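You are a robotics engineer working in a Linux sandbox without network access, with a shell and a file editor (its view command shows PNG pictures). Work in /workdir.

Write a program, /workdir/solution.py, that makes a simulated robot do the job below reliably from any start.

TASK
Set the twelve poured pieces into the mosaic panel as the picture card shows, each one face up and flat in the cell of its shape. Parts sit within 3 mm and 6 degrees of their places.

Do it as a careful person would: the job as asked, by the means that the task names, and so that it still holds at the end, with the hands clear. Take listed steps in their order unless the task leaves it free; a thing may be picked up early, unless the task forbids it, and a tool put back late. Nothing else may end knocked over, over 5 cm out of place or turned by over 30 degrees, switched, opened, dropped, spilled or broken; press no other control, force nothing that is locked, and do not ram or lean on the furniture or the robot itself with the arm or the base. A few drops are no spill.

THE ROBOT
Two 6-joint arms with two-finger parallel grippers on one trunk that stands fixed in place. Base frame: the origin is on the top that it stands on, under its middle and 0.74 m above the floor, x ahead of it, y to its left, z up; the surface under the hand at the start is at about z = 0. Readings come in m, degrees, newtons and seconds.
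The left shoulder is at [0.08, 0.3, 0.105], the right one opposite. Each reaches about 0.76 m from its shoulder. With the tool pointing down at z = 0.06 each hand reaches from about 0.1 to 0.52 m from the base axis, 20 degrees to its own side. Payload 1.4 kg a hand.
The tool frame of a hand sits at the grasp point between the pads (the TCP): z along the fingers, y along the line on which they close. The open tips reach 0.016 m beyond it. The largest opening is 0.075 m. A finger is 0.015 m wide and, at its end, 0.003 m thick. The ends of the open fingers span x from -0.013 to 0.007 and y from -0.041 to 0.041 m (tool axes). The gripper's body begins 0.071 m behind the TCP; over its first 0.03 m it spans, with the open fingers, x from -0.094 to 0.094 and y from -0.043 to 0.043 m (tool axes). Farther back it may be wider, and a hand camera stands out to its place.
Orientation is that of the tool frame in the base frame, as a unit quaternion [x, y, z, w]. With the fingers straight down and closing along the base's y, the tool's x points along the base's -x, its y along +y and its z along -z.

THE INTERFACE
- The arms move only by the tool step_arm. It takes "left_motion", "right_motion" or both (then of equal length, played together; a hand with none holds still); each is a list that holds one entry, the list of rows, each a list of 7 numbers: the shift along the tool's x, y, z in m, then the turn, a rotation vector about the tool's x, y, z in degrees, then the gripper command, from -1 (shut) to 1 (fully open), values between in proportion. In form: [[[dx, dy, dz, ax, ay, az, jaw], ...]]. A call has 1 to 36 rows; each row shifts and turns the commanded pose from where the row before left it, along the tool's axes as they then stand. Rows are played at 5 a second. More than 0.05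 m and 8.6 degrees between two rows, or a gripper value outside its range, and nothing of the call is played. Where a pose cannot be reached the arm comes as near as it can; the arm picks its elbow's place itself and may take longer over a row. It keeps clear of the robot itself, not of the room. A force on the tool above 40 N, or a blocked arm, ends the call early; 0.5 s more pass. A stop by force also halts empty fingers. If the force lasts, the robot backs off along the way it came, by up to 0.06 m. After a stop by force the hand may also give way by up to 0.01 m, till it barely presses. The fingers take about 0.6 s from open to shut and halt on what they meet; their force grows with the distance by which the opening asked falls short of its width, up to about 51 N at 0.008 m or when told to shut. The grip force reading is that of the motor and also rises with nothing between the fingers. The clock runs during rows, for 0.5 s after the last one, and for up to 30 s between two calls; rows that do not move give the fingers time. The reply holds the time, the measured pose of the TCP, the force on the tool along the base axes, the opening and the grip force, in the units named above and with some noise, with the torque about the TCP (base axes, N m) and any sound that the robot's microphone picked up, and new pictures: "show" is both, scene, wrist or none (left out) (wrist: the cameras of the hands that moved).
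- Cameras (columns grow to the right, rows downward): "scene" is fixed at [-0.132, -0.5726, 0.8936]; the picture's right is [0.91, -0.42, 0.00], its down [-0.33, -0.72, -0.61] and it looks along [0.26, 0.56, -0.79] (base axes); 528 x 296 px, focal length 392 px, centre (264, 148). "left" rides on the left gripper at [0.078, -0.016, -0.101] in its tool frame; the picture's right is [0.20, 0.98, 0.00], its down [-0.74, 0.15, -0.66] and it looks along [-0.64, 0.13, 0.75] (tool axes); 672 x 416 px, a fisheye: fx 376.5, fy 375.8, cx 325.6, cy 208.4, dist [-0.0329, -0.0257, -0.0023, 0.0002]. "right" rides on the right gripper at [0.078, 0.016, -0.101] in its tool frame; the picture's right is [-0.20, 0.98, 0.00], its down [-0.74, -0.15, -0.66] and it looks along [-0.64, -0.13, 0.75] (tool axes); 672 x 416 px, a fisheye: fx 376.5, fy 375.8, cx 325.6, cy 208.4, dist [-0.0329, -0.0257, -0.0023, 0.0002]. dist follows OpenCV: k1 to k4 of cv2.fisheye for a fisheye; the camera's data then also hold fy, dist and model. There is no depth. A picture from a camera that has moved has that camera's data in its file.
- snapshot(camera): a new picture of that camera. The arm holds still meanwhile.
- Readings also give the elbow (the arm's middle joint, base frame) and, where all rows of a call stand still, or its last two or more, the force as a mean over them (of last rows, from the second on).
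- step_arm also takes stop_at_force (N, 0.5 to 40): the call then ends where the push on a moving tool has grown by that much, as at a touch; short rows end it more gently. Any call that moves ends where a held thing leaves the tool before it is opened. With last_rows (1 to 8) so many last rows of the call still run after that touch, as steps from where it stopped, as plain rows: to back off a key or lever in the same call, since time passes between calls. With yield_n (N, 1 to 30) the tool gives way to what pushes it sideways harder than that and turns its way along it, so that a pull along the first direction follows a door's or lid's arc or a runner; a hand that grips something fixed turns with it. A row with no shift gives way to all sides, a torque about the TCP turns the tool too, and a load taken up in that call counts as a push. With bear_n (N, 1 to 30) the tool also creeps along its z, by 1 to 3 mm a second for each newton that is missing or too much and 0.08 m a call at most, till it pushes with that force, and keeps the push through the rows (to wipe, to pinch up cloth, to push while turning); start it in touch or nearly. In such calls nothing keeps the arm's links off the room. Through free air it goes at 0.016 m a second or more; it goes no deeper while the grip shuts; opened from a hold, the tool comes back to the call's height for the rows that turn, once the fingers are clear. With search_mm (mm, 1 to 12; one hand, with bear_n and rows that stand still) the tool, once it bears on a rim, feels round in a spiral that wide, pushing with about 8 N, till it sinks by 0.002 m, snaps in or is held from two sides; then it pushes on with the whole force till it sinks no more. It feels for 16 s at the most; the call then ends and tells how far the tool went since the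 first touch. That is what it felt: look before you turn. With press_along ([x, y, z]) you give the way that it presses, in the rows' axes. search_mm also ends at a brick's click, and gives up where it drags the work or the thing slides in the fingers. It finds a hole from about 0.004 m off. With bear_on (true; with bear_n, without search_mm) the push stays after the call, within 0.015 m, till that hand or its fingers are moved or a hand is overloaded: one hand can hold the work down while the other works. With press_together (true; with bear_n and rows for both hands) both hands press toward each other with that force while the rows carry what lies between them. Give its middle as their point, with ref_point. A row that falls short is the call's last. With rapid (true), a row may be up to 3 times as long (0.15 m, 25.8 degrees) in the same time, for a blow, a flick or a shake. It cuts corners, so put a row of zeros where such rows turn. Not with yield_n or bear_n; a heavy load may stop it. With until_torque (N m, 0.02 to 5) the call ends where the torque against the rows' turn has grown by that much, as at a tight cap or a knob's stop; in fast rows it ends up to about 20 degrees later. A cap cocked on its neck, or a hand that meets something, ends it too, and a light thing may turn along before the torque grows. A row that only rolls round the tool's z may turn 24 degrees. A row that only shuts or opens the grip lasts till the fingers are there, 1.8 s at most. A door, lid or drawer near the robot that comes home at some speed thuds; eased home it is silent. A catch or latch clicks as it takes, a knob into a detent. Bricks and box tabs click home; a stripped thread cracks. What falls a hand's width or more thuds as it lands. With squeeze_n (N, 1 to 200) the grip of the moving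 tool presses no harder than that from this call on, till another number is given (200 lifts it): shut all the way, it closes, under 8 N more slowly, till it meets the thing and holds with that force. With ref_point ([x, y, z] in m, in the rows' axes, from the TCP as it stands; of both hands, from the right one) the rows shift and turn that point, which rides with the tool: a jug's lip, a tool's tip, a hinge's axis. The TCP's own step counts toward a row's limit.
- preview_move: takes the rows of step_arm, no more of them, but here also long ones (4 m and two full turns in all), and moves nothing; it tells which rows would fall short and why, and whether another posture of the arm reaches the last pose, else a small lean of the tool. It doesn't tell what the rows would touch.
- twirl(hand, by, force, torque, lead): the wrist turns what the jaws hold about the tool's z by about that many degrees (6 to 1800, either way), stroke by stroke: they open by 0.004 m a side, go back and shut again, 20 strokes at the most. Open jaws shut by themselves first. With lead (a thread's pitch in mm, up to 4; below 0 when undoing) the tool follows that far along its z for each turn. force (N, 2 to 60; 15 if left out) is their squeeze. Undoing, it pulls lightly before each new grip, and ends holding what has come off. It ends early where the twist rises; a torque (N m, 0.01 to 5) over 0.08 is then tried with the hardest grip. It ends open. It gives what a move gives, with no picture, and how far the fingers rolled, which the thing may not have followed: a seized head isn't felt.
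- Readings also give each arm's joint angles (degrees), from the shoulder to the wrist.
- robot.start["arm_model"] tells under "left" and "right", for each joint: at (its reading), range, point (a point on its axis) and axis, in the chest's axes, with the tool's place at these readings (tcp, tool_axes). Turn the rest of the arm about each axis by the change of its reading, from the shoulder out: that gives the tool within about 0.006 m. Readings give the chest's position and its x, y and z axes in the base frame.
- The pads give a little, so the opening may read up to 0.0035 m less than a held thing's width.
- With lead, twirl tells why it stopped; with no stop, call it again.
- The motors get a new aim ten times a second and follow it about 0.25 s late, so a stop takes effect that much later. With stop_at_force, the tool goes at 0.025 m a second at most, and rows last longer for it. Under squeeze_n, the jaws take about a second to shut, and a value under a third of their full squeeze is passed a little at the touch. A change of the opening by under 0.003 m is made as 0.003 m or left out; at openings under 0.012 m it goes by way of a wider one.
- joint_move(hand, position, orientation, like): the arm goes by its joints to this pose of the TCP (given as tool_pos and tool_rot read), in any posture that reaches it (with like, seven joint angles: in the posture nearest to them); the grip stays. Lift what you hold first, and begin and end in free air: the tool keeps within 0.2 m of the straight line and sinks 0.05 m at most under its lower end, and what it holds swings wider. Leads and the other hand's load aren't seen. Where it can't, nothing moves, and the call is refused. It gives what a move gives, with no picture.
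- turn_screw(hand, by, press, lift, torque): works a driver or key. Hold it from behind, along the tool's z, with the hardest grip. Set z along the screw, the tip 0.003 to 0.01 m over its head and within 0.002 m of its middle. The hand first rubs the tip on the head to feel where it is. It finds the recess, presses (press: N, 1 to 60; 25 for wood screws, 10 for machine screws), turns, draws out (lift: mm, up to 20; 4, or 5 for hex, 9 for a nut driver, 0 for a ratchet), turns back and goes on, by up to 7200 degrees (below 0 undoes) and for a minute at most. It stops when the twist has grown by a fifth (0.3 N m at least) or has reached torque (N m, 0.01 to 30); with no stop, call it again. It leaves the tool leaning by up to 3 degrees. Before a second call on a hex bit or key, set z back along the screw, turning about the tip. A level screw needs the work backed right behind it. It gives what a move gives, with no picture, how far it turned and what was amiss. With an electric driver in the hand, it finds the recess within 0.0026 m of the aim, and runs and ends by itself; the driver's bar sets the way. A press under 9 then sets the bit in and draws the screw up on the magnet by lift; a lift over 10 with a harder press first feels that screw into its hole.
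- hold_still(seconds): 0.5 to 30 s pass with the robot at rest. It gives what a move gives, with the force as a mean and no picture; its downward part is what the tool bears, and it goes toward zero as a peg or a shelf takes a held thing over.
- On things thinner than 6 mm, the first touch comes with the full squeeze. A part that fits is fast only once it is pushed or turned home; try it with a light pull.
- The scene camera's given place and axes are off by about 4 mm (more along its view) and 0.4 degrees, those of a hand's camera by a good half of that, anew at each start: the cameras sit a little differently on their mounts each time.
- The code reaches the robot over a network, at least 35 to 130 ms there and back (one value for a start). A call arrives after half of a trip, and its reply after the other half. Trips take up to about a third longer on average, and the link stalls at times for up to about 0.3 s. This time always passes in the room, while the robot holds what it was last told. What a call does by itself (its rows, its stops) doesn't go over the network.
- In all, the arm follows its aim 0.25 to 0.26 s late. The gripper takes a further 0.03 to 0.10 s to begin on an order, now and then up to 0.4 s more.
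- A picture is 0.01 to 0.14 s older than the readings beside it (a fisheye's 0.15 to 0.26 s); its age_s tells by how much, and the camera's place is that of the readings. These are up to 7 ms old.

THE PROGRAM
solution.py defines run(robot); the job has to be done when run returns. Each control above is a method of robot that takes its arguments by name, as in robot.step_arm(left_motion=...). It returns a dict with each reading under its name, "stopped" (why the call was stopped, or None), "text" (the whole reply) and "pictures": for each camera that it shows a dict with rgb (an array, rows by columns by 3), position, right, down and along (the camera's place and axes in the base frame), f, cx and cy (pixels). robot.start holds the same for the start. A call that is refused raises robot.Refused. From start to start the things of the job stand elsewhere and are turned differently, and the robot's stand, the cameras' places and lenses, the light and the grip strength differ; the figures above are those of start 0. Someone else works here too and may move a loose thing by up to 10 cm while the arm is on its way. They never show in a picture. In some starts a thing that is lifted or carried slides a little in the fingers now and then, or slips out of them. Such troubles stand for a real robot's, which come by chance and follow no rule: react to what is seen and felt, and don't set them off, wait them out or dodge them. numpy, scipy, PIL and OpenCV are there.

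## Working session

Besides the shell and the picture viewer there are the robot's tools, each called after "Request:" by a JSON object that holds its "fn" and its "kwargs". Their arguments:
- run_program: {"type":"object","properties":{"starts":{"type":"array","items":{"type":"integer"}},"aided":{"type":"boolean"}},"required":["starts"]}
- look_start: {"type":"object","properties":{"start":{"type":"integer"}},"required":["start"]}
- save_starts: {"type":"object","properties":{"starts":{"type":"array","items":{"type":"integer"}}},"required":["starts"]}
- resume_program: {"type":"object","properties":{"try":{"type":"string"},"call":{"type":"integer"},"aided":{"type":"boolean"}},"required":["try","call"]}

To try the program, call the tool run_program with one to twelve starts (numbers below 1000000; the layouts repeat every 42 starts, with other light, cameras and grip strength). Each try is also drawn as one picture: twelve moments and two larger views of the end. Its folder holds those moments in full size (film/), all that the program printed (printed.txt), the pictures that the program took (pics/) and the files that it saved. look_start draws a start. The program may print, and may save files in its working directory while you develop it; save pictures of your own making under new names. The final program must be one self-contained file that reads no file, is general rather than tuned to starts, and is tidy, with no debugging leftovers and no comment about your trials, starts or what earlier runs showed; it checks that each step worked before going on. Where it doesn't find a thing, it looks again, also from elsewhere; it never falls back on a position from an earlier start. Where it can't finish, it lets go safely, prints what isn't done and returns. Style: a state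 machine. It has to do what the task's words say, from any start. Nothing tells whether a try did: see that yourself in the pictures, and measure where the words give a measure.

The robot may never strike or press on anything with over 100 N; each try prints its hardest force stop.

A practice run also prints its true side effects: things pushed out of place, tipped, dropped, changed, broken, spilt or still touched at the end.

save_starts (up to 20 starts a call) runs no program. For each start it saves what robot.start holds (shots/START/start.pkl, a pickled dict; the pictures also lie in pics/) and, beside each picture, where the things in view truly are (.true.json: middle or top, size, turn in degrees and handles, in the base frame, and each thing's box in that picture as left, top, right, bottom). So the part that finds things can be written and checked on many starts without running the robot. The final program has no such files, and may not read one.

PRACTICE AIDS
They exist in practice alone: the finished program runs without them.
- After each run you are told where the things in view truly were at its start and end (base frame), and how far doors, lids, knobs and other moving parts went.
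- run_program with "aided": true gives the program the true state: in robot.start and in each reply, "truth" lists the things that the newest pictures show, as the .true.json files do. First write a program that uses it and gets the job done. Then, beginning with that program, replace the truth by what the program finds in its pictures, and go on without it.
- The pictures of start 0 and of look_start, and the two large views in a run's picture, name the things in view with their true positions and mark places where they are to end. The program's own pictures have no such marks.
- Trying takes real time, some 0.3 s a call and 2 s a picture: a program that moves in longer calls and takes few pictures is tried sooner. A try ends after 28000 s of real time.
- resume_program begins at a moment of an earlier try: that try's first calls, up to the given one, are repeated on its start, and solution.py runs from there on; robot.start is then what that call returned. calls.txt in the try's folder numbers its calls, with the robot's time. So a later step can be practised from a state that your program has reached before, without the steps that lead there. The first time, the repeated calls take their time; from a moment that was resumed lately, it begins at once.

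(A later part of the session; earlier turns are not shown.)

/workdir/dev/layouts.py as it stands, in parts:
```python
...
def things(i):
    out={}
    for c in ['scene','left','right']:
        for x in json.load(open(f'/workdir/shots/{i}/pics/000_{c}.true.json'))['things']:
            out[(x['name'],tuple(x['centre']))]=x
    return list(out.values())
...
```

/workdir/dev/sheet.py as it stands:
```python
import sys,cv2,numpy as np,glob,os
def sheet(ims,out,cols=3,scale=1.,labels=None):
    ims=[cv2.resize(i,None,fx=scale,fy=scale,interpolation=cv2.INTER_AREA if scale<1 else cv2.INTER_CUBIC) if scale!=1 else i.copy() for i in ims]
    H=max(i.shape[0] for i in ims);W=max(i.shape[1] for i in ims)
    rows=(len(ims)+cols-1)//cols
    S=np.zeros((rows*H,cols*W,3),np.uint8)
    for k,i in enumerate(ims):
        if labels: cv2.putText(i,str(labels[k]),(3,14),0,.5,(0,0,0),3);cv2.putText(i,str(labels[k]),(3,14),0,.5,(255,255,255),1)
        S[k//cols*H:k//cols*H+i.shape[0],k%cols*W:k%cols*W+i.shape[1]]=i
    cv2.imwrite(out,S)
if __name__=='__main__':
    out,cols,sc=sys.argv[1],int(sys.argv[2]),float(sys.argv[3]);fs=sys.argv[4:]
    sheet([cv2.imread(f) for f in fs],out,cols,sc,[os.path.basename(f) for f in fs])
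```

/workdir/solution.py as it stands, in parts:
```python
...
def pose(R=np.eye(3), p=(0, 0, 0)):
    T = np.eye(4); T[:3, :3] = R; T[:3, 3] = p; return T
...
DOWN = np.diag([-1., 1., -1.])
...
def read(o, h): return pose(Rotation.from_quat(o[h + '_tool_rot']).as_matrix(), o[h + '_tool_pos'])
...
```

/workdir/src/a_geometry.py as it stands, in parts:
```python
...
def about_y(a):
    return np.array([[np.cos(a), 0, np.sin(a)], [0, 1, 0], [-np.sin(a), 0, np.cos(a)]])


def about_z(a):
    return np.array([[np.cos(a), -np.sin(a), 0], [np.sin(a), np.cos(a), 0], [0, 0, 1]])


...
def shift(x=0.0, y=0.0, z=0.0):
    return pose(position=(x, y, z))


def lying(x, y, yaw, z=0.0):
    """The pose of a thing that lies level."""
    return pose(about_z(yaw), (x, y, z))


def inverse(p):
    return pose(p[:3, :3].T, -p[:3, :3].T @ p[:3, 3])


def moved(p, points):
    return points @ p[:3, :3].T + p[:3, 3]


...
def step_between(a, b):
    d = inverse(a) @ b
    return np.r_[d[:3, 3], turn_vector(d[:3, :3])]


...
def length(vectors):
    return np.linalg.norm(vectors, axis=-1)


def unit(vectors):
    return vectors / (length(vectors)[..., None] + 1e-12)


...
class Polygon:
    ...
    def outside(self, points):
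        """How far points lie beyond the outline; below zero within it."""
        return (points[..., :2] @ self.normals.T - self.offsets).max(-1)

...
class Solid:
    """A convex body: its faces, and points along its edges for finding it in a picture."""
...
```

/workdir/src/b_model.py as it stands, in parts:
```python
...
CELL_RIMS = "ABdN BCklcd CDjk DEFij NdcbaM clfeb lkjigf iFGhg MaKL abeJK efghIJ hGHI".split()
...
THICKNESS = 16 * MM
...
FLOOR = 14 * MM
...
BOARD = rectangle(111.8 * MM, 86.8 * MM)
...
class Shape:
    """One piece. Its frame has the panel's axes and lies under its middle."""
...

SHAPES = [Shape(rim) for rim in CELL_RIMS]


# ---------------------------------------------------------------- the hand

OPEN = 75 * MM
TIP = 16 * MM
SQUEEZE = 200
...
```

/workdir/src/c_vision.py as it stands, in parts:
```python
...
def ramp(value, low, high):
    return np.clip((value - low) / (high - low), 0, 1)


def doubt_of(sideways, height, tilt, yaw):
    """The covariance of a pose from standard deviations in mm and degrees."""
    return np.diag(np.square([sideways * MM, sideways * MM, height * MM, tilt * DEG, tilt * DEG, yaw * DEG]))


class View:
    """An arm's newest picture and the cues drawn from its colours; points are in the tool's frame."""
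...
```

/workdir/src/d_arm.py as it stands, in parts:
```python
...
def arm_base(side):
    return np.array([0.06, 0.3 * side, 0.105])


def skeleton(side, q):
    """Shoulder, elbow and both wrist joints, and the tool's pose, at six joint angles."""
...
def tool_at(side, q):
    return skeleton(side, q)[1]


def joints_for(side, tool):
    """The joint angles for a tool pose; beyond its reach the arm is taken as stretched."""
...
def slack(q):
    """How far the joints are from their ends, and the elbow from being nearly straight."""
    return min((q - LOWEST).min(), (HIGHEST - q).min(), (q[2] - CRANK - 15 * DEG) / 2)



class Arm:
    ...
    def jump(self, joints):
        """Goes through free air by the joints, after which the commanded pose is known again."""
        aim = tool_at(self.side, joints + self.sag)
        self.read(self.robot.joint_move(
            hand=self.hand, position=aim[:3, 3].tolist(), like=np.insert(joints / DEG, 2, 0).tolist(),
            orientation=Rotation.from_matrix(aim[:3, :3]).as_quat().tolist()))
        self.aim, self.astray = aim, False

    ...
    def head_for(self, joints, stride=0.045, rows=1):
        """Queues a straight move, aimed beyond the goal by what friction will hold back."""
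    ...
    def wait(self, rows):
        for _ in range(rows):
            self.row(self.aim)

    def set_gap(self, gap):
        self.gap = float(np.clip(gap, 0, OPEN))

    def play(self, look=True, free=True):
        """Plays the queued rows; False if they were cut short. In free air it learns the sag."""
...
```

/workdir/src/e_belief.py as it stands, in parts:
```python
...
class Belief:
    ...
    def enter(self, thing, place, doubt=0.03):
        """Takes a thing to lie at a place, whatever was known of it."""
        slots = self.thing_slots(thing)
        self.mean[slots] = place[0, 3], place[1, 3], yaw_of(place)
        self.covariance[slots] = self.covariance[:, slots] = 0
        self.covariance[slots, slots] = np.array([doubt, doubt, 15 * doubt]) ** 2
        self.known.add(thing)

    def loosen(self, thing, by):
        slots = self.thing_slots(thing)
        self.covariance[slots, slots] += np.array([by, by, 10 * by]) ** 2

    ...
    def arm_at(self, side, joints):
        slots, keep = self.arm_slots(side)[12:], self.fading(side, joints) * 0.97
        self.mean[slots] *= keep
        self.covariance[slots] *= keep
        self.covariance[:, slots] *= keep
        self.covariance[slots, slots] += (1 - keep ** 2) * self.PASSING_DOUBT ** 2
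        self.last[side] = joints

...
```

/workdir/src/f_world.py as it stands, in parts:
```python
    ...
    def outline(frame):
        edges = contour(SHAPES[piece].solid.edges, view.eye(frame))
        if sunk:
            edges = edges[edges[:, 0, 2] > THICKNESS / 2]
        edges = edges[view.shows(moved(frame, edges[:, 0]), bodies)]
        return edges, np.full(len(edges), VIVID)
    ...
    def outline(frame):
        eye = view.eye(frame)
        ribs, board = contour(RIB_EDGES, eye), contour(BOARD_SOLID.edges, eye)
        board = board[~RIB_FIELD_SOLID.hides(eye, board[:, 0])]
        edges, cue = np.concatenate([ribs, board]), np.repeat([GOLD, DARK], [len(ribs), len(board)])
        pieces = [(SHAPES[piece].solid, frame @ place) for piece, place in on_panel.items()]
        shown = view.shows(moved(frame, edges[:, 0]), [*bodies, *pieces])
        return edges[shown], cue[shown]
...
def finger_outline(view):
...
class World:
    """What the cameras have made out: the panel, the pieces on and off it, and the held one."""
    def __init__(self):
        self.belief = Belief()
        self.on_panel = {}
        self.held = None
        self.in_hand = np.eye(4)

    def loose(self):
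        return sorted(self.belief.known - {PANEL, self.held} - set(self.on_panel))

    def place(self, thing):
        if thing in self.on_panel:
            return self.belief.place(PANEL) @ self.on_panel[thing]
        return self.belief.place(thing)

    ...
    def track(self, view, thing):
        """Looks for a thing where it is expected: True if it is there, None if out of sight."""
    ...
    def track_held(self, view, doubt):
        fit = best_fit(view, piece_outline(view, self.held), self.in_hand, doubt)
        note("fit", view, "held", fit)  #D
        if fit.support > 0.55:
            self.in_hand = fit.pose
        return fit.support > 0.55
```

View /tmp/a.png

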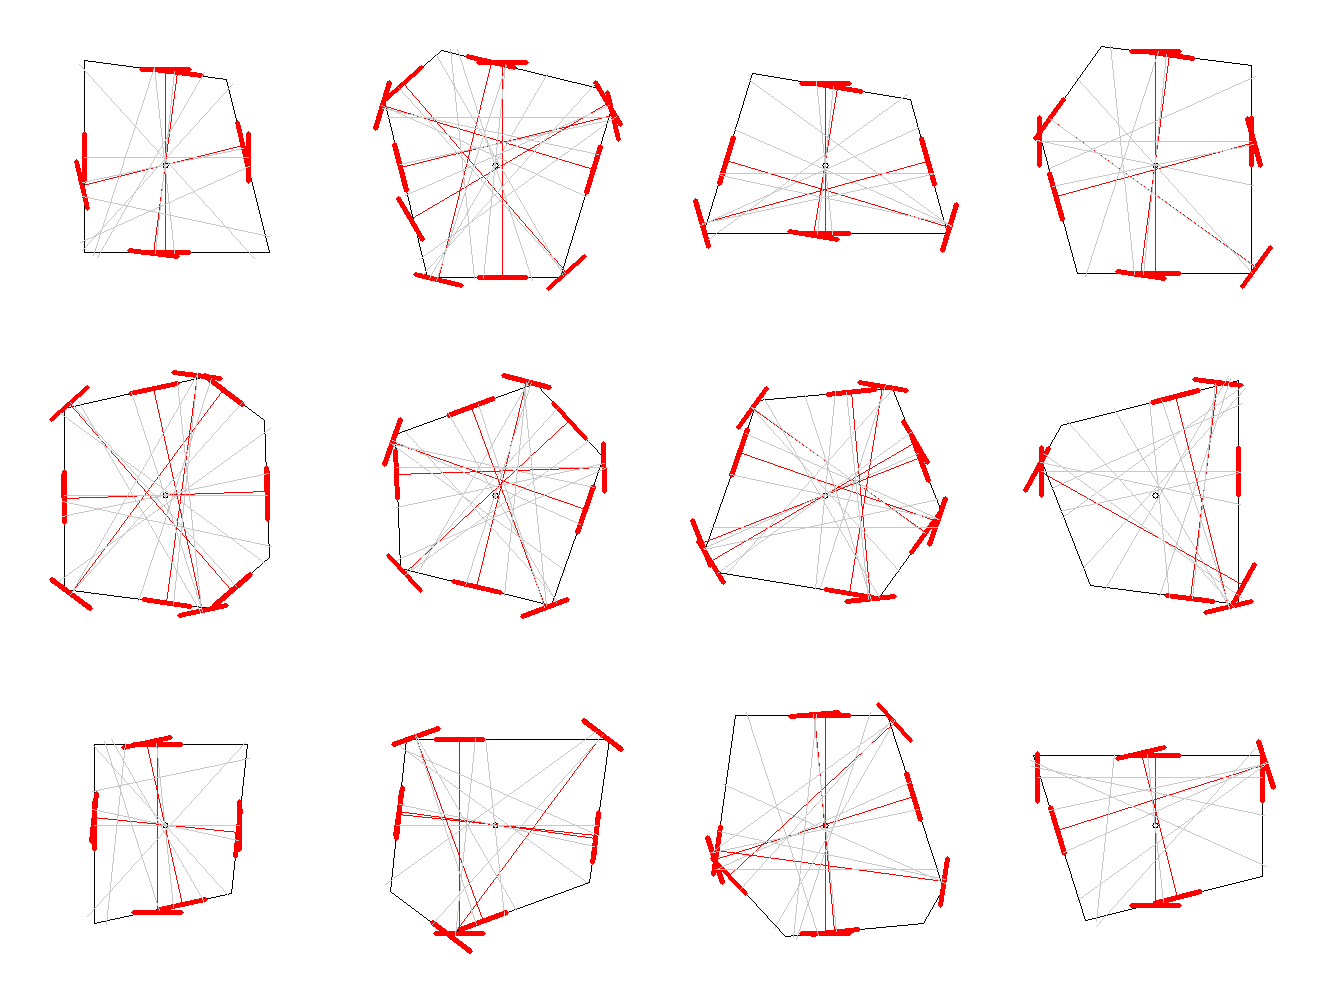

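```bash
cd /workdir; cat > src/g_plan.py <<'E'


# ---------------------------------------------------------------- planning

TRAVEL = 50 * MM
SHALLOW, DEEP = 5 * MM, 11 * MM
FINGER_FACE = np.array([(x, 0, z) for z in np.arange(0, 16.1, 1)
                        for x in np.linspace(-7.2 - 0.3 * (16 - z), 5.3, 9)]) * MM
# Balls that cover the hand: x, y, z and radius (mm, tool axes); the last is the camera.
HAND_BALLS = np.array([*((x, y, -70, 28) for x in (-70, -20) for y in (-45, 0, 45)),
                       *((-44, 0, z, 36) for z in (-115, -160, -200)),
                       *((-22, y, -32, 18) for y in (-35, 35)),
                       (30, 0, -110, 28), (78, 0, -101, 30)]) * MM


def pinches(outline):
    """Ways to pinch an outline: (cost, whether a pad lies flush on a side, frame, width).

    The frame lies midway between the pads and has the tool's axes.
    """
    rim = outline.rim(0.25 * MM)
    flush = [(normal, True) for normal in outline.normals]
    askew = [(about_z(angle)[:2, 0], False) for angle in np.arange(0, 180, 12) * DEG]
    ways = []
    for closing, on_side in flush + askew:
        sideways = np.array([-closing[1], closing[0]])
        along, across = rim @ closing, rim @ sideways
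        side = across[along > along.max() - 0.02 * MM]
        options = []
        for offset in np.arange(-12, 13) * MM:
            core, pad = (along[np.abs(across - offset) < half] for half in (2 * MM, 7 * MM))
            slants = np.array([pad.max() - core.max(), core.min() - pad.min()]) / (5 * MM)
            if slants.max() < 0.3 and np.ptp(core) < OPEN - 9 * MM and (
                    not on_side or side.min() + 5 * MM < offset < side.max() - 5 * MM):
                cost = 4 * slants.sum() + (offset / (11 * MM)) ** 2 + (0 if on_side else 1)
                options.append((cost, offset, (core.max() + core.min()) / 2, np.ptp(core)))
        if options:
            cost, offset, middle, width = min(options)
            yaw = np.arctan2(-closing[0], closing[1])
            ways += [(cost, on_side, lying(*(offset * sideways + middle * closing), yaw + flip) @ pose(DOWN), width)
                     for flip in (0, np.pi)]
    return ways


class Grasp:
    """The tool's pose in a piece's frame, leaning about the closing line, its tips at a depth."""

    def __init__(self, pinch, lean, depth):
        cost, _, frame, self.width = pinch
        face = FINGER_FACE @ about_y(lean).T
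        face = face[face[:, 2] > face[:, 2].max() - depth]
        self.tool = frame @ pose(about_y(lean), (-face[:, 0].mean(), 0, depth - THICKNESS - face[:, 2].max()))
        self.depth = depth
        self.cost = cost + (lean / (14 * DEG)) ** 2
        self.gap = min(OPEN, self.width + 16 * MM)


PINCHES = [pinches(shape.outline) for shape in SHAPES]
FINE_GRASPS = [[Grasp(pinch, lean * DEG, SHALLOW) for pinch in ways if pinch[1] for lean in (0, -10, 10, -20)]
               for ways in PINCHES]
FIRM_GRASPS = [[Grasp(pinch, lean * DEG, DEEP) for pinch in ways for lean in (0, -15, 15, -25, 25, -33, -40)]
               for ways in PINCHES]


def raised(p, by):
    return shift(z=by) @ p


class Planner:
    """Rates postures and finds ways between them that keep clear of what stands about."""

    def __init__(self, world):
        self.world = world

    def clearance(self, side, joints):
        """The least room round the hand and the forearm."""
        (_, elbow, bend, wrist), tool = skeleton(side, joints)
        centres = np.concatenate([moved(tool, HAND_BALLS[:, :3]), [elbow, (elbow + bend) / 2, bend, wrist]])
        radii = np.r_[HAND_BALLS[:, 3], [0.04] * 4]
        return self.world.room(centres, radii, side).min()

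    def rate(self, side, tool, lift):
        """What it costs to work at a pose and to rise from it; infinite where that can't be."""
        joints = [self.world.belief.joints(side, raised(tool, by)) for by in (0, lift)]
        spare = min(map(slack, joints))
        room = self.clearance(side, joints[0]) if spare > 3 * DEG else -1
        if room < 0:
            return np.inf
        return 3 * ramp(-spare, -16 * DEG, -3 * DEG) ** 2 + 4 * ramp(-room, -0.02, 0) ** 2

    def pick_cost(self, side, piece, grasp, place):
        tool = place @ grasp.tool
        cost = grasp.cost + self.rate(side, tool, TRAVEL)
        if cost < np.inf:
            tips = moved(tool, np.array([(x, y * (grasp.gap / 2 + 2 * MM), TIP) for x in (-0.008, 0.006) for y in (-1, 1)]))
            cost += 8 * ramp(-self.world.table_room(tips, piece).min(), -0.012, 0) ** 2
        return cost

    def set_cost(self, side, piece, grasp):
        """The cost of letting a piece into its cell; least with the camera facing the panel's middle."""
        tool = SHAPES[piece].seat @ grasp.tool
        facing_out = ramp(-tool[:2, 0] @ tool[:2, 3], -0.03, 0.08)
        return self.rate(side, self.world.place(PANEL) @ tool, TRAVEL - FLOOR) + 1.5 * facing_out

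    def transfers(self, piece, place):
        """(cost, side, grasp) of the ways to take a piece from a place right into its cell."""
        ways = []
        for side, grasp in itertools.product(SIDES.values(), FINE_GRASPS[piece]):
            cost = self.set_cost(side, piece, grasp)
            if cost < np.inf:
                cost += self.pick_cost(side, piece, grasp, place)
            if cost < np.inf:
                ways.append((cost, side, grasp))
        return ways

    def route(self, side, start, end):
        """Postures along a level way from one to another, drawn in or raised if need be."""
        def tucked(joints, radius, rise):
            tool = tool_at(side, joints)
            out = tool[:2, 3] - arm_base(side)[:2]
            return joints_for(side, shift(*(unit(out) * (radius - length(out))), rise) @ tool)

        def leg(a, b):
            count = int(np.abs(b - a).max() / (7.5 * DEG)) + 1
            low, high = tool_at(side, a)[2, 3], tool_at(side, b)[2, 3]
            for part in np.arange(1, count + 1) / count:
                between = a + (b - a) * part
                tool = tool_at(side, between)
                level = joints_for(side, raised(tool, max(0, low + (high - low) * part - tool[2, 3])))
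                yield level if slack(level) > 0 else between

        wanted = min(0.015, self.clearance(side, start), self.clearance(side, end)) - 2 * MM
        ways = []
        for radius, rise in ((None, 0), (0.3, 0), (0.24, 0.04), (0.24, 0.12)):
            stops = [start, *([tucked(start, radius, rise), tucked(end, radius, rise)] if radius else []), end]
            way = [joints for a, b in zip(stops, stops[1:]) for joints in leg(a, b)]
            room = min(self.clearance(side, joints) if slack(joints) > -2 * DEG else -1 for joints in way)
            if room > wanted:
                return way
            ways.append((room, way))
        return max(ways, key=lambda option: option[0])[1]
E
cat >> src/f_world.py <<'E'

    def room(self, centres, radii, side):
        """How far balls are from the table, the robot's stands and the tall things."""
        gaps = [centres[:, 2] - 0.012]
        posts = [((0, 0), 0.05, 0.12), (arm_base(side)[:2], 0.05, 0.15), (arm_base(-side)[:2], 0.09, 0.45)]
        for middle, radius, top in posts + [(middle, BOTTLE_RADIUS + 8 * MM, BOTTLE_HEIGHT) for middle in self.bottles]:
            gaps.append(np.maximum(length(centres[:, :2] - middle) - radius, centres[:, 2] - top))
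        if self.card is not None:
            gaps.append((moved(inverse(self.card), centres) @ CARD.planes[:, :3].T + CARD.planes[:, 3]).max(1) - 5 * MM)
        return np.min(gaps, axis=0) - radii

    def table_room(self, points, but):
        """How far points of the table are from the things that lie on it."""
        gaps = [BOARD.outside(moved(inverse(self.place(PANEL)), points))]
        gaps += [SHAPES[piece].outline.outside(moved(inverse(self.place(piece)), points))
                 for piece in self.loose() if piece != but]
        return np.min(gaps, axis=0)
E
python - <<'E'
p='/workdir/src/f_world.py';s=open(p).read()
s=s.replace("""        self.in_hand = np.eye(4)
""","""        self.in_hand = np.eye(4)
        self.card, self.bottles = None, []
""")
open(p,'w').write(s)
p='/workdir/src/b_model.py';s=open(p).read()
s=s.replace("""SHAPES = [Shape(rim) for rim in CELL_RIMS]
""","""SHAPES = [Shape(rim) for rim in CELL_RIMS]

# The card leans back from its foot; its frame has x along the foot and y away from the robot.
CARD_SLOPE = 63 * DEG
CARD = Solid([(x, y, z) for x in (-0.21, 0.21) for y, z in ((0, 0), (0.135, 0.265), (0.193, 0))], shortest=1)
BOTTLE_RADIUS, BOTTLE_HEIGHT = 0.027, 0.186
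""")
open(p,'w').write(s)
E
cat > dev/rec.py <<'E'


# ---------------------------------------------------------------- dev harness
import pickle, time, traceback
NOTES = []
REC = []


def note(kind, *a):
    if kind == "fit":
        view, thing, fit = a
        a = (view.arm.hand, thing, fit.pose, fit.support, fit.count)
    NOTES.append((len(REC[0].log) - 1 if REC else 0, kind, *a))


class Rec:
    def __init__(s, robot):
        s.r = robot; s.start = robot.start; s.Refused = robot.Refused; s.log = [('start', {}, s.slim(robot.start))]; s.last = robot.start

    def slim(s, o):
        o = dict(o); o['pictures'] = {h: {k: v for k, v in p.items() if k != 'rgb'} for h, p in o.get('pictures', {}).items()}
        return o

    def __getattr__(s, name):
        f = getattr(s.r, name)

        def g(**kw):
            o = f(**kw); s.log.append((name, kw, s.slim(o))); s.last = o; return o
        return g


SZ = [(46, 48), (56, 56), (60, 40), (53, 56), (51, 58), (52, 55), (59, 52), (49, 56), (38, 45), (54, 48), (57, 55), (57, 41)]


def truth_poses(tr):
    out = {}
    for t in tr:
        if 'piece' in t['name']:
            k = int(np.argmin(np.abs(np.array(SZ) - 1000 * np.array(t['size'][:2])).sum(1))); c = SHAPES[k].outline.corners
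            out[k] = lying(*t['centre'][:2], t['yaw'] * DEG, t['foot_top_z'][0]) @ shift(*-(c.min(0) + c.max(0)) / 2)
        elif 'panel' in t['name']: out[12] = lying(*t['centre'][:2], t['yaw'] * DEG)
        elif 'card' in t['name']: out['card'] = lying(*t['centre'][:2], t['yaw'] * DEG)
    return out


plain_run = run


def run(robot):
    np.set_printoptions(precision=2, suppress=True, linewidth=150)
    r = Rec(robot); REC.append(r)
    try:
        plain_run(r)
    except Exception:
        print(traceback.format_exc()[-900:])
    finally:
        pickle.dump((r.log, NOTES), open('log.pkl', 'wb'))
E
cat > dev/build.py <<'E'
import sys,glob,re
mode=sys.argv[1]
s=''.join(open(f).read() for f in sorted(glob.glob('/workdir/src/[a-z]_*.py')))
if mode=='final':
    s=''.join(l for l in s.splitlines(True) if not l.rstrip().endswith('#D'))
else:
    for f in sys.argv[2:]: s+='\n\n'+open(f).read()
    s+=open('/workdir/dev/rec.py').read()
compile(s,'solution.py','exec');open('/workdir/solution.py','w').write(s);print(len(s.splitlines()),'lines')
E
cat > dev/e4.py <<'E'
PARK = np.radians([-30, -5, 100, 85, 90, 0])
SURVEY = np.radians([(-30,-5,100,85,130,-90),(10,-5,100,85,130,-90),(40,-5,100,85,130,-90),(35,-5,100,85,50,90),(-5,-5,100,85,50,90),(-45,-5,100,85,50,90)])
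U = np.array([MM] * 3 + [DEG] * 3)

def run(robot):
    arms = {side: Arm(robot, hand) for hand, side in SIDES.items()}
    world = World(); planner = Planner(world); B = world.belief
    def learn():
        for k, T in truth_poses(robot.last.get('truth', [])).items():
            if k == 'card': world.card = T @ shift(0, -.0965)
            elif k not in B.known: B.enter(k, T, .004)
    def calibrate(arm, views):
        fits = [Fit(v, finger_outline(v), np.eye(4), doubt_of(2.5, 3, .25, .25), (14, 9, 5, 3, 2)) for v in views]
        print('cal', [(round(f.support, 2), step_between(np.eye(4), f.pose)[:3] / MM) for f in fits])
        f = max(fits, key=lambda f: f.support); arm.camera = inverse(f.pose) @ arm.camera
        note('camera', arm.hand, arm.camera)
    def look(arm, things=(), free=True):
        ok = arm.play(free=free); B.arm_at(arm.side, arm.joints)
        if arm.picture is None: arm.play()
        v = View(arm)
        return v, [world.track(v, t) for t in things]
    def go(arm, T, **kw): arm.head_for(B.joints(arm.side, T), **kw)
    def travel(arm, q):
        for j in planner.route(arm.side, arm.goal, q): arm.head_for(j)
    def tr(k):
        for t in robot.last['truth']:
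            if 'piece' in t['name'] and k in truth_poses([t]):
                P = truth_poses(robot.last['truth'])
                if 12 in P: return (step_between(P[12] @ SHAPES[k].seat, P[k]) / U)[[0, 1, 2, 5]], t['tilt'], t['foot_top_z']
    learn()
    for arm in arms.values():
        views = [View(arm)]; arm.jump(PARK); travel(arm, SURVEY[0]); arm.play(); views.append(View(arm)); calibrate(arm, views)
        arm.set_gap(0)
        for q in SURVEY[1:]:
            travel(arm, q); v, _ = look(arm); learn()
            for t in sorted(B.known, reverse=True): world.track(v, t)
        travel(arm, PARK); arm.play(look=False)
    cur = None; skip = set()
    for n in range(12):
        ways = [(c, k, s, g) for k in world.loose() if k not in skip for c, s, g in planner.transfers(k, world.place(k))]
        if not ways: break
        c, k, side, g = min(ways, key=lambda w: w[0] + (0 if w[2] == cur else 3))
        if cur not in (None, side): travel(arms[cur], PARK); arms[cur].play(look=False)
        cur = side; arm = arms[side]; arm.squeeze = (200, 25)[n % 2]
        print('piece', k, arm.hand, 'cost %.1f width %.1f' % (c, g.width / MM), 'call', len(robot.log))
        arm.set_gap(g.gap); want = lambda: world.place(k) @ g.tool
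        travel(arm, B.joints(side, raised(want(), TRAVEL - 11 * MM))); v, ok = look(arm, [k])
        if not ok[0]:
            T = truth_poses(robot.last['truth']).get(k); print('  lost', ok, T is not None)
            if T is None: skip.add(k)
            else: B.enter(k, T, .004)
            continue
        go(arm, raised(want(), 8 * MM), stride=.02); go(arm, want(), rows=2); v, ok = look(arm, [k])
        e = step_between(want(), world.tool(arm)) / U; print('  at grasp', e, ok)
        if abs(e[0]) > 1.5 or abs(e[2]) > .6:
            go(arm, want(), rows=2); v, ok = look(arm, [k]); print('  at grasp', step_between(want(), world.tool(arm)) / U, ok)
        world.held, world.in_hand = k, inverse(world.tool(arm)) @ world.place(k); h0 = world.in_hand
        arm.set_gap(0); arm.wait(2); go(arm, raised(world.tool(arm), TRAVEL), stride=.015); v, _ = look(arm)
        ok = world.track_held(v, doubt_of(3, 2, 3, 8)); print('  held', ok, 'opening', arm.opening, step_between(h0, world.in_hand) / U, step_between(inverse(g.tool), world.in_hand) / U)
        if not ok or arm.opening < .02:
            world.held = None; skip.add(k); continue
        seat = lambda z: raised(world.place(PANEL) @ SHAPES[k].seat, z - FLOOR) @ inverse(world.in_hand)
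        def err(tag, v, ok):
            h0 = world.in_hand; ok2 = world.track_held(v, doubt_of(.5, .5, 1, 1))
            e = step_between(world.place(PANEL) @ SHAPES[k].seat, world.tool(arm) @ world.in_hand) / U
            print('  ', tag, e, ok, ok2, 'slid', step_between(h0, world.in_hand) / U, tr(k), robot.last[arm.hand + '_ft_force']); note(tag, k, e); return e
        travel(arm, B.joints(side, seat(TRAVEL - 5 * MM))); e = err('high', *look(arm, [PANEL]))
        go(arm, seat(33 * MM), stride=.01); go(arm, seat(24 * MM), rows=3); e = err('near', *look(arm, [PANEL]))
        go(arm, seat(23 * MM), rows=3); e = err('near2', *look(arm, [PANEL]))
        go(arm, seat(18.5 * MM), rows=3); B.loosen(PANEL, .3 * MM); e = err('in', *look(arm, [PANEL], False))
        if e[2] > 6:
            T = seat(17.5 * MM)
            for a in np.arange(12): go(arm, shift(*(MM * (.6 + .12 * a) * about_z(a * np.pi / 3)[:2, 0])) @ T)
            go(arm, T); B.loosen(PANEL, 2 * MM); e = err('wiggled', *look(arm, [PANEL], False))
        arm.set_gap(g.width + 5 * MM); arm.wait(4); world.held = None; world.on_panel[k] = SHAPES[k].seat
        go(arm, raised(world.tool(arm), 32 * MM), stride=.015); B.loosen(PANEL, .5 * MM); v, ok = look(arm, [PANEL])
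        print('   released', ok, tr(k))
    travel(arms[cur], PARK); arms[cur].play(look=False)
E
python dev/build.py dev dev/e4.py; cat > dev/t.py <<'E'
from lib import *
from layouts import things
for s in range(42):
    w=World();p=Planner(w)
    for k,T in truth_poses(things(s)).items():
        if k=='card': w.card=T@shift(0,-.0965)
        else: w.belief.enter(k,T)
    t=time.time();print(s,w.card is not None,[round(float(min([c for c,_,_ in p.transfers(k,w.place(k))]+[99])),1) for k in w.loose()],round(time.time()-t,2))
E
cd dev; python t.py
```

```text
1038 lines
0 False [99.0, 0.2, 2.1, 0.3, 1.2, 0.6, 0.1, 1.0, 0.9, 3.3, 0.4, 0.4] 0.34
1 False [3.8, 99.0, 1.5, 0.5, 0.6, 0.5, 0.6, 1.0, 1.1, 0.1, 0.9, 1.5] 0.32
2 False [1.4, 1.0, 0.3, 1.3, 0.8, 0.5, 0.5, 0.6, 1.5, 0.9, 0.0, 4.0] 0.34
3 False [1.9, 0.2, 0.3, 1.7, 3.4, 0.2, 5.9, 2.7, 3.8, 1.6, 3.3, 3.0] 0.31
4 True [2.5, 99.0, 0.3, 0.7, 3.7, 0.1, 1.4, 7.4, 3.2, 0.6, 1.9] 0.28
5 False [1.0, 4.5, 3.4, 1.2, 0.1, 0.2, 2.3, 99.0, 0.9, 0.8, 0.5, 0.5] 0.3
6 False [2.1, 0.2, 0.3, 0.6, 1.4, 0.6, 0.1, 3.0, 99.0, 3.8, 1.4, 4.7] 0.3
7 True [99.0, 0.2, 0.9, 0.3, 2.3, 0.2, 0.1, 8.1, 99.0, 2.1, 0.7, 3.3] 0.29
8 True [0.5, 99.0, 1.0, 3.9, 0.1, 1.8, 2.7, 1.4, 1.4, 0.1, 3.7] 0.31
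9 False [1.8, 1.9, 1.5, 5.7, 0.1, 0.6, 1.4, 5.8, 99.0, 1.6, 3.5, 5.0] 0.28
10 False [0.6, 0.2, 1.1, 0.3, 1.9, 0.2, 0.1, 1.2, 99.0, 99.0, 0.7, 1.5] 0.3
11 True [99.0, 3.6, 2.5, 0.3, 1.3, 0.2, 0.6, 1.9, 5.2, 99.0, 3.0] 0.25
12 False [0.5, 0.6, 0.3, 2.5, 2.3, 2.4, 1.1, 1.7, 99.0, 3.8, 99.0, 99.0] 0.28
13 False [1.0, 2.3, 2.8, 1.1, 2.4, 0.5, 0.6, 6.9, 1.7, 3.2, 2.0, 99.0] 0.28
14 False [1.5, 0.7, 99.0, 99.0, 99.0, 0.5, 1.6, 1.0, 5.0, 0.4, 1.5, 5.5] 0.25
15 False [3.5, 1.0, 0.8, 1.8, 0.6, 0.8, 0.2, 1.0, 1.4, 0.6, 0.4, 0.5] 0.35
16 False [0.5, 2.2, 0.6, 1.7, 1.4, 0.6, 0.1, 1.0, 99.0, 99.0, 0.9, 2.2] 0.29
17 False [2.0, 0.8, 99.0, 0.3, 99.0, 0.6, 0.3, 1.6, 99.0, 1.8, 0.9, 1.2] 0.27
18 False [0.5, 1.1, 0.9, 0.3, 99.0, 0.2, 0.6, 6.0, 7.3, 99.0, 0.7, 2.7] 0.27
19 False [1.0, 0.5, 99.0, 2.9, 0.1, 0.8, 2.5, 99.0, 2.2, 2.0, 1.6, 1.0] 0.3
20 True [3.1, 3.1, 99.0, 1.4, 99.0, 0.7, 0.5, 3.6, 0.9, 1.3, 0.0, 7.6] 0.3
21 False [5.1, 0.3, 0.3, 0.4, 2.5, 0.6, 0.4, 2.6, 99.0, 2.4, 1.3, 1.8] 0.31
22 False [3.2, 99.0, 2.0, 1.0, 0.2, 1.1, 1.0, 99.0, 0.5, 2.9, 1.6, 4.3] 0.26
23 True [1.8, 0.3, 0.3, 6.5, 0.6, 0.1, 2.9, 2.7, 0.9, 1.8] 0.26
24 False [1.5, 0.2, 1.8, 0.3, 99.0, 0.2, 3.0, 1.1, 2.8, 0.9, 3.2, 99.0] 0.28
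25 False [5.6, 1.0, 99.0, 0.5, 99.0, 0.6, 0.7, 1.2, 6.5, 1.6, 1.8, 1.1] 0.28
26 False [2.8, 0.7, 0.3, 3.0, 1.1, 3.2, 99.0, 2.4, 2.2, 3.6, 1.4] 0.24
27 True [1.7, 0.2, 0.3, 1.8, 3.6, 0.2, 0.6, 3.7, 0.8, 1.9] 0.28
28 False [4.7, 0.3, 0.3, 0.8, 5.0, 0.4, 0.2, 3.9, 1.4, 3.8, 1.2, 5.2] 0.28
29 False [0.6, 0.5, 1.4, 0.3, 2.2, 0.2, 0.8, 3.1, 99.0, 1.3, 0.7, 0.5] 0.28
30 True [0.5, 0.5, 99.0, 0.9, 2.1, 0.9, 1.6, 1.0, 4.5, 1.7, 0.5, 4.3] 0.31
31 True [99.0, 1.8, 99.0, 1.3, 0.2, 0.2, 0.7, 1.1, 2.5, 1.8, 99.0, 1.5] 0.28
32 False [3.9, 3.9, 1.4, 1.2, 3.4, 2.7, 0.6, 1.5, 4.4, 0.6, 2.9, 0.4] 0.26
33 True [1.9, 0.2, 2.7, 0.4, 0.7, 0.3, 1.2, 99.0, 1.8, 0.7, 4.7] 0.26
34 False [1.0, 1.0, 0.4, 99.0, 0.1, 1.8, 3.3, 1.3, 2.9, 1.3, 99.0, 2.2] 0.28
35 False [3.4, 0.2, 2.0, 3.9, 1.2, 0.6, 0.5, 2.5, 0.9, 0.2, 0.4, 4.5] 0.35
36 False [3.3, 0.7, 0.8, 2.3, 0.8, 0.2, 0.8, 7.3, 3.9, 99.0, 2.5, 3.7] 0.24
37 False [2.1, 99.0, 1.3, 1.0, 0.1, 0.2, 99.0, 1.0, 1.4, 1.1, 0.4, 99.0] 0.27
38 False [1.0, 1.0, 99.0, 1.7, 0.2, 0.2, 3.5, 1.4, 4.4, 0.0, 5.3] 0.3
39 True [1.0, 99.0, 1.3, 6.9, 0.1, 2.6, 99.0, 99.0, 2.3, 1.2, 99.0, 1.4] 0.27
40 True [0.5, 0.2, 0.8, 2.0, 2.1, 1.2, 1.0, 99.0, 3.2, 0.7, 1.0] 0.29
41 True [2.3, 1.1, 6.4, 1.2, 0.1, 0.5, 1.0, 1.1, 4.3, 0.2, 0.7, 3.0] 0.31
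```

Request:
{"fn": "run_program", "kwargs": {"starts": [2,15], "aided": true}}

```text
start 2: the program ran to its end; ended at 350 s after 127 calls; force stops 0; side effects: none; picture: runs/009_start2/film.png
truly, at the start (base frame, m): mosaic panel middle [0.233, 0.03, 0.011], turned 13.0 degrees; poured mosaic piece middle [0.46, 0.149, 0.008], turned -46.0 degrees; poured mosaic piece middle [0.481, 0.285, 0.008], turned -51.0 degrees; poured mosaic piece middle [0.251, -0.233, 0.008], turned -55.0 degrees; poured mosaic piece middle [0.247, 0.443, 0.008], turned 124.0 degrees; poured mosaic piece middle [0.457, -0.09, 0.008], turned 46.0 degrees; poured mosaic piece middle [0.05, 0.13, 0.008], turned -87.0 degrees; poured mosaic piece middle [0.385, 0.339, 0.008], turned 169.0 degrees; poured mosaic piece middle [0.361, 0.206, 0.008], turned -27.0 degrees; poured mosaic piece middle [0.371, -0.216, 0.008], turned -138.0 degrees; poured mosaic piece middle [0.348, -0.127, 0.008], turned 89.0 degrees; poured mosaic piece middle [0.253, 0.349, 0.008], turned 103.0 degrees; poured mosaic piece middle [0.474, -0.193, 0.008], turned 161.0 degrees; grooved mold wall middle [0.38, -0.42, 0.02], turned -180.0 degrees; grooved mold wall middle [0.38, -0.495, 0.02], turned -180.0 degrees; paint bottle middle [0.64, 0.41, 0.093], turned -100.0 degrees
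truly, at the end (base frame, m): mosaic panel middle [0.234, 0.03, 0.011], turned 13.0 degrees; poured mosaic piece middle [0.172, -0.035, 0.022], turned 13.0 degrees; poured mosaic piece middle [0.215, -0.021, 0.022], turned 13.0 degrees; poured mosaic piece middle [0.265, -0.017, 0.022], turned 13.0 degrees; poured mosaic piece middle [0.313, 0.003, 0.022], turned 12.0 degrees; poured mosaic piece middle [0.163, 0.016, 0.022], turned 14.0 degrees; poured mosaic piece middle [0.215, 0.031, 0.022], turned 13.0 degrees; poured mosaic piece middle [0.262, 0.027, 0.022], turned 14.0 degrees; poured mosaic piece middle [0.302, 0.058, 0.022], turned 13.0 degrees; poured mosaic piece middle [0.144, 0.061, 0.022], turned 13.0 degrees; poured mosaic piece middle [0.191, 0.071, 0.022], turned 13.0 degrees; poured mosaic piece middle [0.244, 0.079, 0.022], turned 13.0 degrees; poured mosaic piece middle [0.29, 0.097, 0.022], turned 13.0 degrees; grooved mold wall middle [0.38, -0.42, 0.02], turned -180.0 degrees; grooved mold wall middle [0.38, -0.495, 0.02], turned -180.0 degrees; round mold core middle [0.47, -0.64, 0.009], turned -90.0 degrees
0.022, 0.038]) [1.0, 0.4, -0.4]
   in [ 0.17 -0.27  4.1   0.33  0.12  0.03] [True] True slid [-0.08 -0.02 -0.09  0.11  0.22  0.07] (array([-0.89, -0.5 ,  4.  ,  0.  ]), 0, [0.018, 0.035]) [0.4, 0.7, 0.2]
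   released [True] (array([0.32, 0.25, 0.  , 1.  ]), 0, [0.014, 0.03])
piece 8 right cost 1.5 width 36.2 call 107
  at grasp [ 0.    0.86 -2.45 -0.81  0.5   0.14] [True]
  at grasp [-0.45 -0.12 -0.08 -0.25  0.38  0.1 ] [True]
  held True opening 0.0354 [ 1.19 -0.22  0.26  2.72 -0.28 -2.15] [ 1.16 -0.49  0.19  3.07 -0.56 -2.04]
   high [ 0.86  0.76 27.23 -0.3   0.37  0.09] [True] True slid [ 0.16 -0.11  0.13  0.26  0.26 -0.05] (array([-2.02, -1.19, 26.  ,  1.  ]), 4, [0.04, 0.06]) [0.9, -0.6, -0.8]
   near [ 0.32 -1.13  7.65 -0.32 -0.43 -0.49] [True] True slid [ 0.02  0.01  0.04  0.17 -0.18 -0.53] (array([-2.47, -3.14,  7.  ,  1.  ]), 4, [0.021, 0.041]) [-0.4, -0.3, -0.9]
   near2 [ 0.6   0.64  9.01  0.08 -0.5   0.38] [True] True slid [ 0.01  0.03 -0.05  0.15 -0.26  0.3 ] (array([-2.02, -1.19,  9.  ,  1.  ]), 3, [0.023, 0.042]) [0.4, -0.8, 0.6]
   in [ 0.09  0.63  4.85 -0.24 -0.14 -0.42] [True] True slid [-0.02  0.17 -0.12 -0.29  0.14 -0.28] (array([-2.25, -2.16,  5.  ,  1.  ]), 3, [0.019, 0.038]) [0.6, 1.9, 1.1]
   released [True] (array([-1.76, -0.19,  0.  ,  0.  ]), 0, [0.014, 0.03])
piece 11 right cost 3.9 width 54.7 call 116
  at grasp [-0.34  0.07 -2.77  0.2  -0.45 -0.2 ] [True]
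  at grasp [ 0.02  0.38 -1.07  0.19 -0.4   0.01] [True]
  held True opening 0.0531 [-0.05 -0.23  0.96 -1.21 -0.44  0.12] [ 0.23 -0.13 -0.05 -1.65 -0.39  0.16]
   high [ 0.14  1.91 29.95  0.23  0.21  0.15] [None] True slid [ 0.03 -0.18  0.2   0.3   0.19  0.1 ] (array([-1.67,  0.74, 27.  ,  0.  ]), 1, [0.041, 0.058]) [-0.9, -1.3, -0.6]
   near [-0.32 -1.5   9.5  -0.09  0.04 -0.18] [None] True slid [ 0.07  0.02 -0.02 -0.05  0.04  0.14] (array([-3.54, -2.93,  7.  ,  0.  ]), 1, [0.021, 0.037]) [0.3, 2.0, 0.1]
   near2 [-0.43  0.16  9.48 -0.16  0.09  0.18] [None] False slid [0. 0. 0. 0. 0. 0.] (array([-2.12, -1.21,  7.  ,  0.  ]), 1, [0.021, 0.037]) [0.2, -0.5, -0.6]
   in [ 1.7   0.72  6.21  0.34 -0.25 -0.4 ] [None] True slid [ 0.27 -0.3   0.28  0.17 -0.08 -0.11] (array([-0.92, -0.46,  3.  ,  0.  ]), 0, [0.017, 0.033]) [0.3, 1.3, -0.7]
   wiggled [ 0.99  1.78  3.83  0.54 -0.43 -0.17] [None] True slid [ 0.44 -0.36  0.33  0.19 -0.14 -0.19] (array([-0.7 ,  0.52,  1.  ,  0.  ]), 0, [0.015, 0.031]) [0.1, -1.3, -1.0]
   released [True] (array([0.28, 0.29, 0.  , 0.  ]), 0, [0.014, 0.03])

start 15: the program ran to its end; ended at 228 s after 77 calls; force stops 1, the hardest at 40 N; side effects: wj bottle4 tipped; wj bottle4 was pushed out of place; wj piece3 is still touched; picture: runs/009_start15/film.png
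truly, at the start (base frame, m): mosaic panel middle [0.221, 0.033, 0.011], turned -163.0 degrees; poured mosaic piece middle [0.223, -0.249, 0.008], turned -30.0 degrees; poured mosaic piece middle [0.377, 0.367, 0.008], turned 122.0 degrees; poured mosaic piece middle [0.219, -0.148, 0.008], turned -37.0 degrees; poured mosaic piece middle [0.281, 0.368, 0.008], turned 89.0 degrees; poured mosaic piece middle [0.486, -0.215, 0.008], turned 155.0 degrees; poured mosaic piece middle [0.143, 0.223, 0.008], turned -120.0 degrees; poured mosaic piece middle [0.427, 0.13, 0.008], turned -66.0 degrees; poured mosaic piece middle [0.311, 0.202, 0.008], turned -39.0 degrees; poured mosaic piece middle [0.413, 0.027, 0.008], turned -32.0 degrees; poured mosaic piece middle [0.408, -0.098, 0.008], turned 135.0 degrees; poured mosaic piece middle [0.273, 0.465, 0.008], turned -56.0 degrees; poured mosaic piece middle [0.305, -0.282, 0.008], turned -178.0 degrees; grooved mold wall middle [0.33, -0.37, 0.02], turned -180.0 degrees; grooved mold wall middle [0.33, -0.445, 0.02], turned -180.0 degrees; paint bottle middle [0.59, 0.46, 0.093], turned -100.0 degrees
truly, at the end (base frame, m): mosaic panel middle [0.16, -0.033, 0.011], turned 153.0 degrees; poured mosaic piece middle [0.222, -0.251, 0.008], turned -29.0 degrees; poured mosaic piece middle [0.377, 0.367, 0.008], turned 122.0 degrees; poured mosaic piece middle [0.194, -0.196, 0.008], turned -9.0 degrees; poured mosaic piece middle [0.283, 0.729, 0.08], turned -17.0 degrees; poured mosaic piece middle [0.486, -0.215, 0.008], turned 155.0 degrees; poured mosaic piece middle [0.143, 0.223, 0.008], turned -120.0 degrees; poured mosaic piece middle [0.139, -0.013, 0.022], turned 153.0 degrees; poured mosaic piece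 middle [0.324, 0.246, 0.008], turned -66.0 degrees; poured mosaic piece middle [0.402, 0.01, 0.008], turned -55.0 degrees; poured mosaic piece middle [0.267, -0.008, 0.029], turned -162.0 degrees; poured mosaic piece middle [0.12, -0.063, 0.022], turned 153.0 degrees; poured mosaic piece middle [0.305, -0.282, 0.008], turned -178.0 degrees; grooved mold wall middle [0.33, -0.37, 0.02], turned -180.0 degrees; grooved mold wall middle [0.33, -0.445, 0.02], turned -180.0 degrees; round mold core middle [0.42, -0.59, 0.009], turned -90.0 degrees
  at grasp [   5.34   -1.46    7.12   16.03    1.47 -103.25] [True]
  held True opening 0.0589 [ 1.46 -2.56 -1.63 -1.33  1.68  3.1 ] [  -4.52    4.35    4.38    1.98    0.21 -101.34]
   high [-514.45 -222.92   36.35   -0.98    6.07   89.79] [None] True slid [ 0.38  0.97  1.12  0.46 -0.74 -0.16] (array([-227.67, -538.99,   36.  ,  134.  ]), 5, [0.05, 0.072]) [-5.7, -2.2, -1.9]
   near [-511.36 -224.14   12.05   -1.25    4.98   89.92] [None] True slid [ 0.19  0.1   0.39  0.37 -0.65 -0.06] (array([-225.45, -536.74,   11.  ,  134.  ]), 4, [0.025, 0.047]) [0.8, 0.0, 0.0]
   near2 [-510.95 -223.06   11.93   -1.01    5.21   89.8 ] [None] True slid [ 0.05  0.01  0.1   0.19 -0.24  0.05] (array([-224.56, -536.28,   11.  ,  134.  ]), 4, [0.025, 0.047]) [1.5, 1.3, -0.2]
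   in [-512.32 -223.23   10.03   -1.13    5.59   89.65] [None] True slid [ 0.01  0.02  0.05  0.14 -0.17 -0.03] (array([-226.34, -537.19,    9.  ,  134.  ]), 5, [0.023, 0.045]) [-0.2, 1.2, -1.0]
   wiggled [-511.32 -224.86    2.85   -2.07    4.96   90.35] [None] True slid [ 0.   -0.06  0.01  0.01 -0.16  0.11] (array([-224.15, -537.19,    1.  ,  135.  ]), 5, [0.015, 0.037]) [1.3, -0.5, 0.0]
   released [None] (array([ 157.95, -691.77,   51.  , -159.  ]), 6, [0.065, 0.088])
piece 9 right cost 0.6 width 49.5 call 67
  at grasp [-0.53 -1.25 -1.46 -0.38 -0.06  0.08] [True]
  at grasp [ 0.82 -1.34  0.95  0.04 -0.09  0.4 ] [True]
  held True opening 0.0483 [-1.25  0.18 -0.13  0.34  0.16 -0.21] [ 0.01 -0.61  0.94  0.44  0.18  0.19]
   high [-0.59 -0.2  31.84 -0.81 -0.23  0.18] [False] True slid [ 0.07  0.13  0.19 -0.58 -0.43  0.13] (array([ -53.02, -121.31,   29.  ,   45.  ]), 1, [0.043, 0.06]) [0.4, -0.5, 0.8]
   near [-0.95  0.41 11.08 -0.18  0.02 -0.06] [False] True slid [-0.03  0.01 -0.03 -0.22 -0.13 -0.03] (array([ -53.02, -121.31,    9.  ,   45.  ]), 0, [0.023, 0.039]) [0.2, 0.3, 0.6]
   near2 [0.08 0.62 9.65 0.09 0.14 0.04] [False] True slid [-0.03 -0.04 -0.03 -0.09  0.01 -0.04] (array([ -53.47, -120.42,    7.  ,   45.  ]), 1, [0.021, 0.037]) [0.7, 0.1, 2.2]
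   in [ 0.08  0.44  9.32 -0.05  0.07 -0.13] [False] True slid [-0.02 -0.03 -0.04 -0.04  0.   -0.02] (array([ -53.47, -120.42,    7.  ,   45.  ]), 1, [0.021, 0.037]) [0.5, 1.9, 3.7]
   wiggled [-0.3   0.27  9.18 -0.01  0.11  0.12] [False] True slid [ 0.01 -0.03 -0.03 -0.07 -0.04  0.03] (array([ -53.02, -121.31,    7.  ,   45.  ]), 0, [0.021, 0.037]) [-0.1, -1.4, 1.5]
   released [False] (array([ -53.02, -121.31,    7.  ,   45.  ]), 0, [0.021, 0.037])
```

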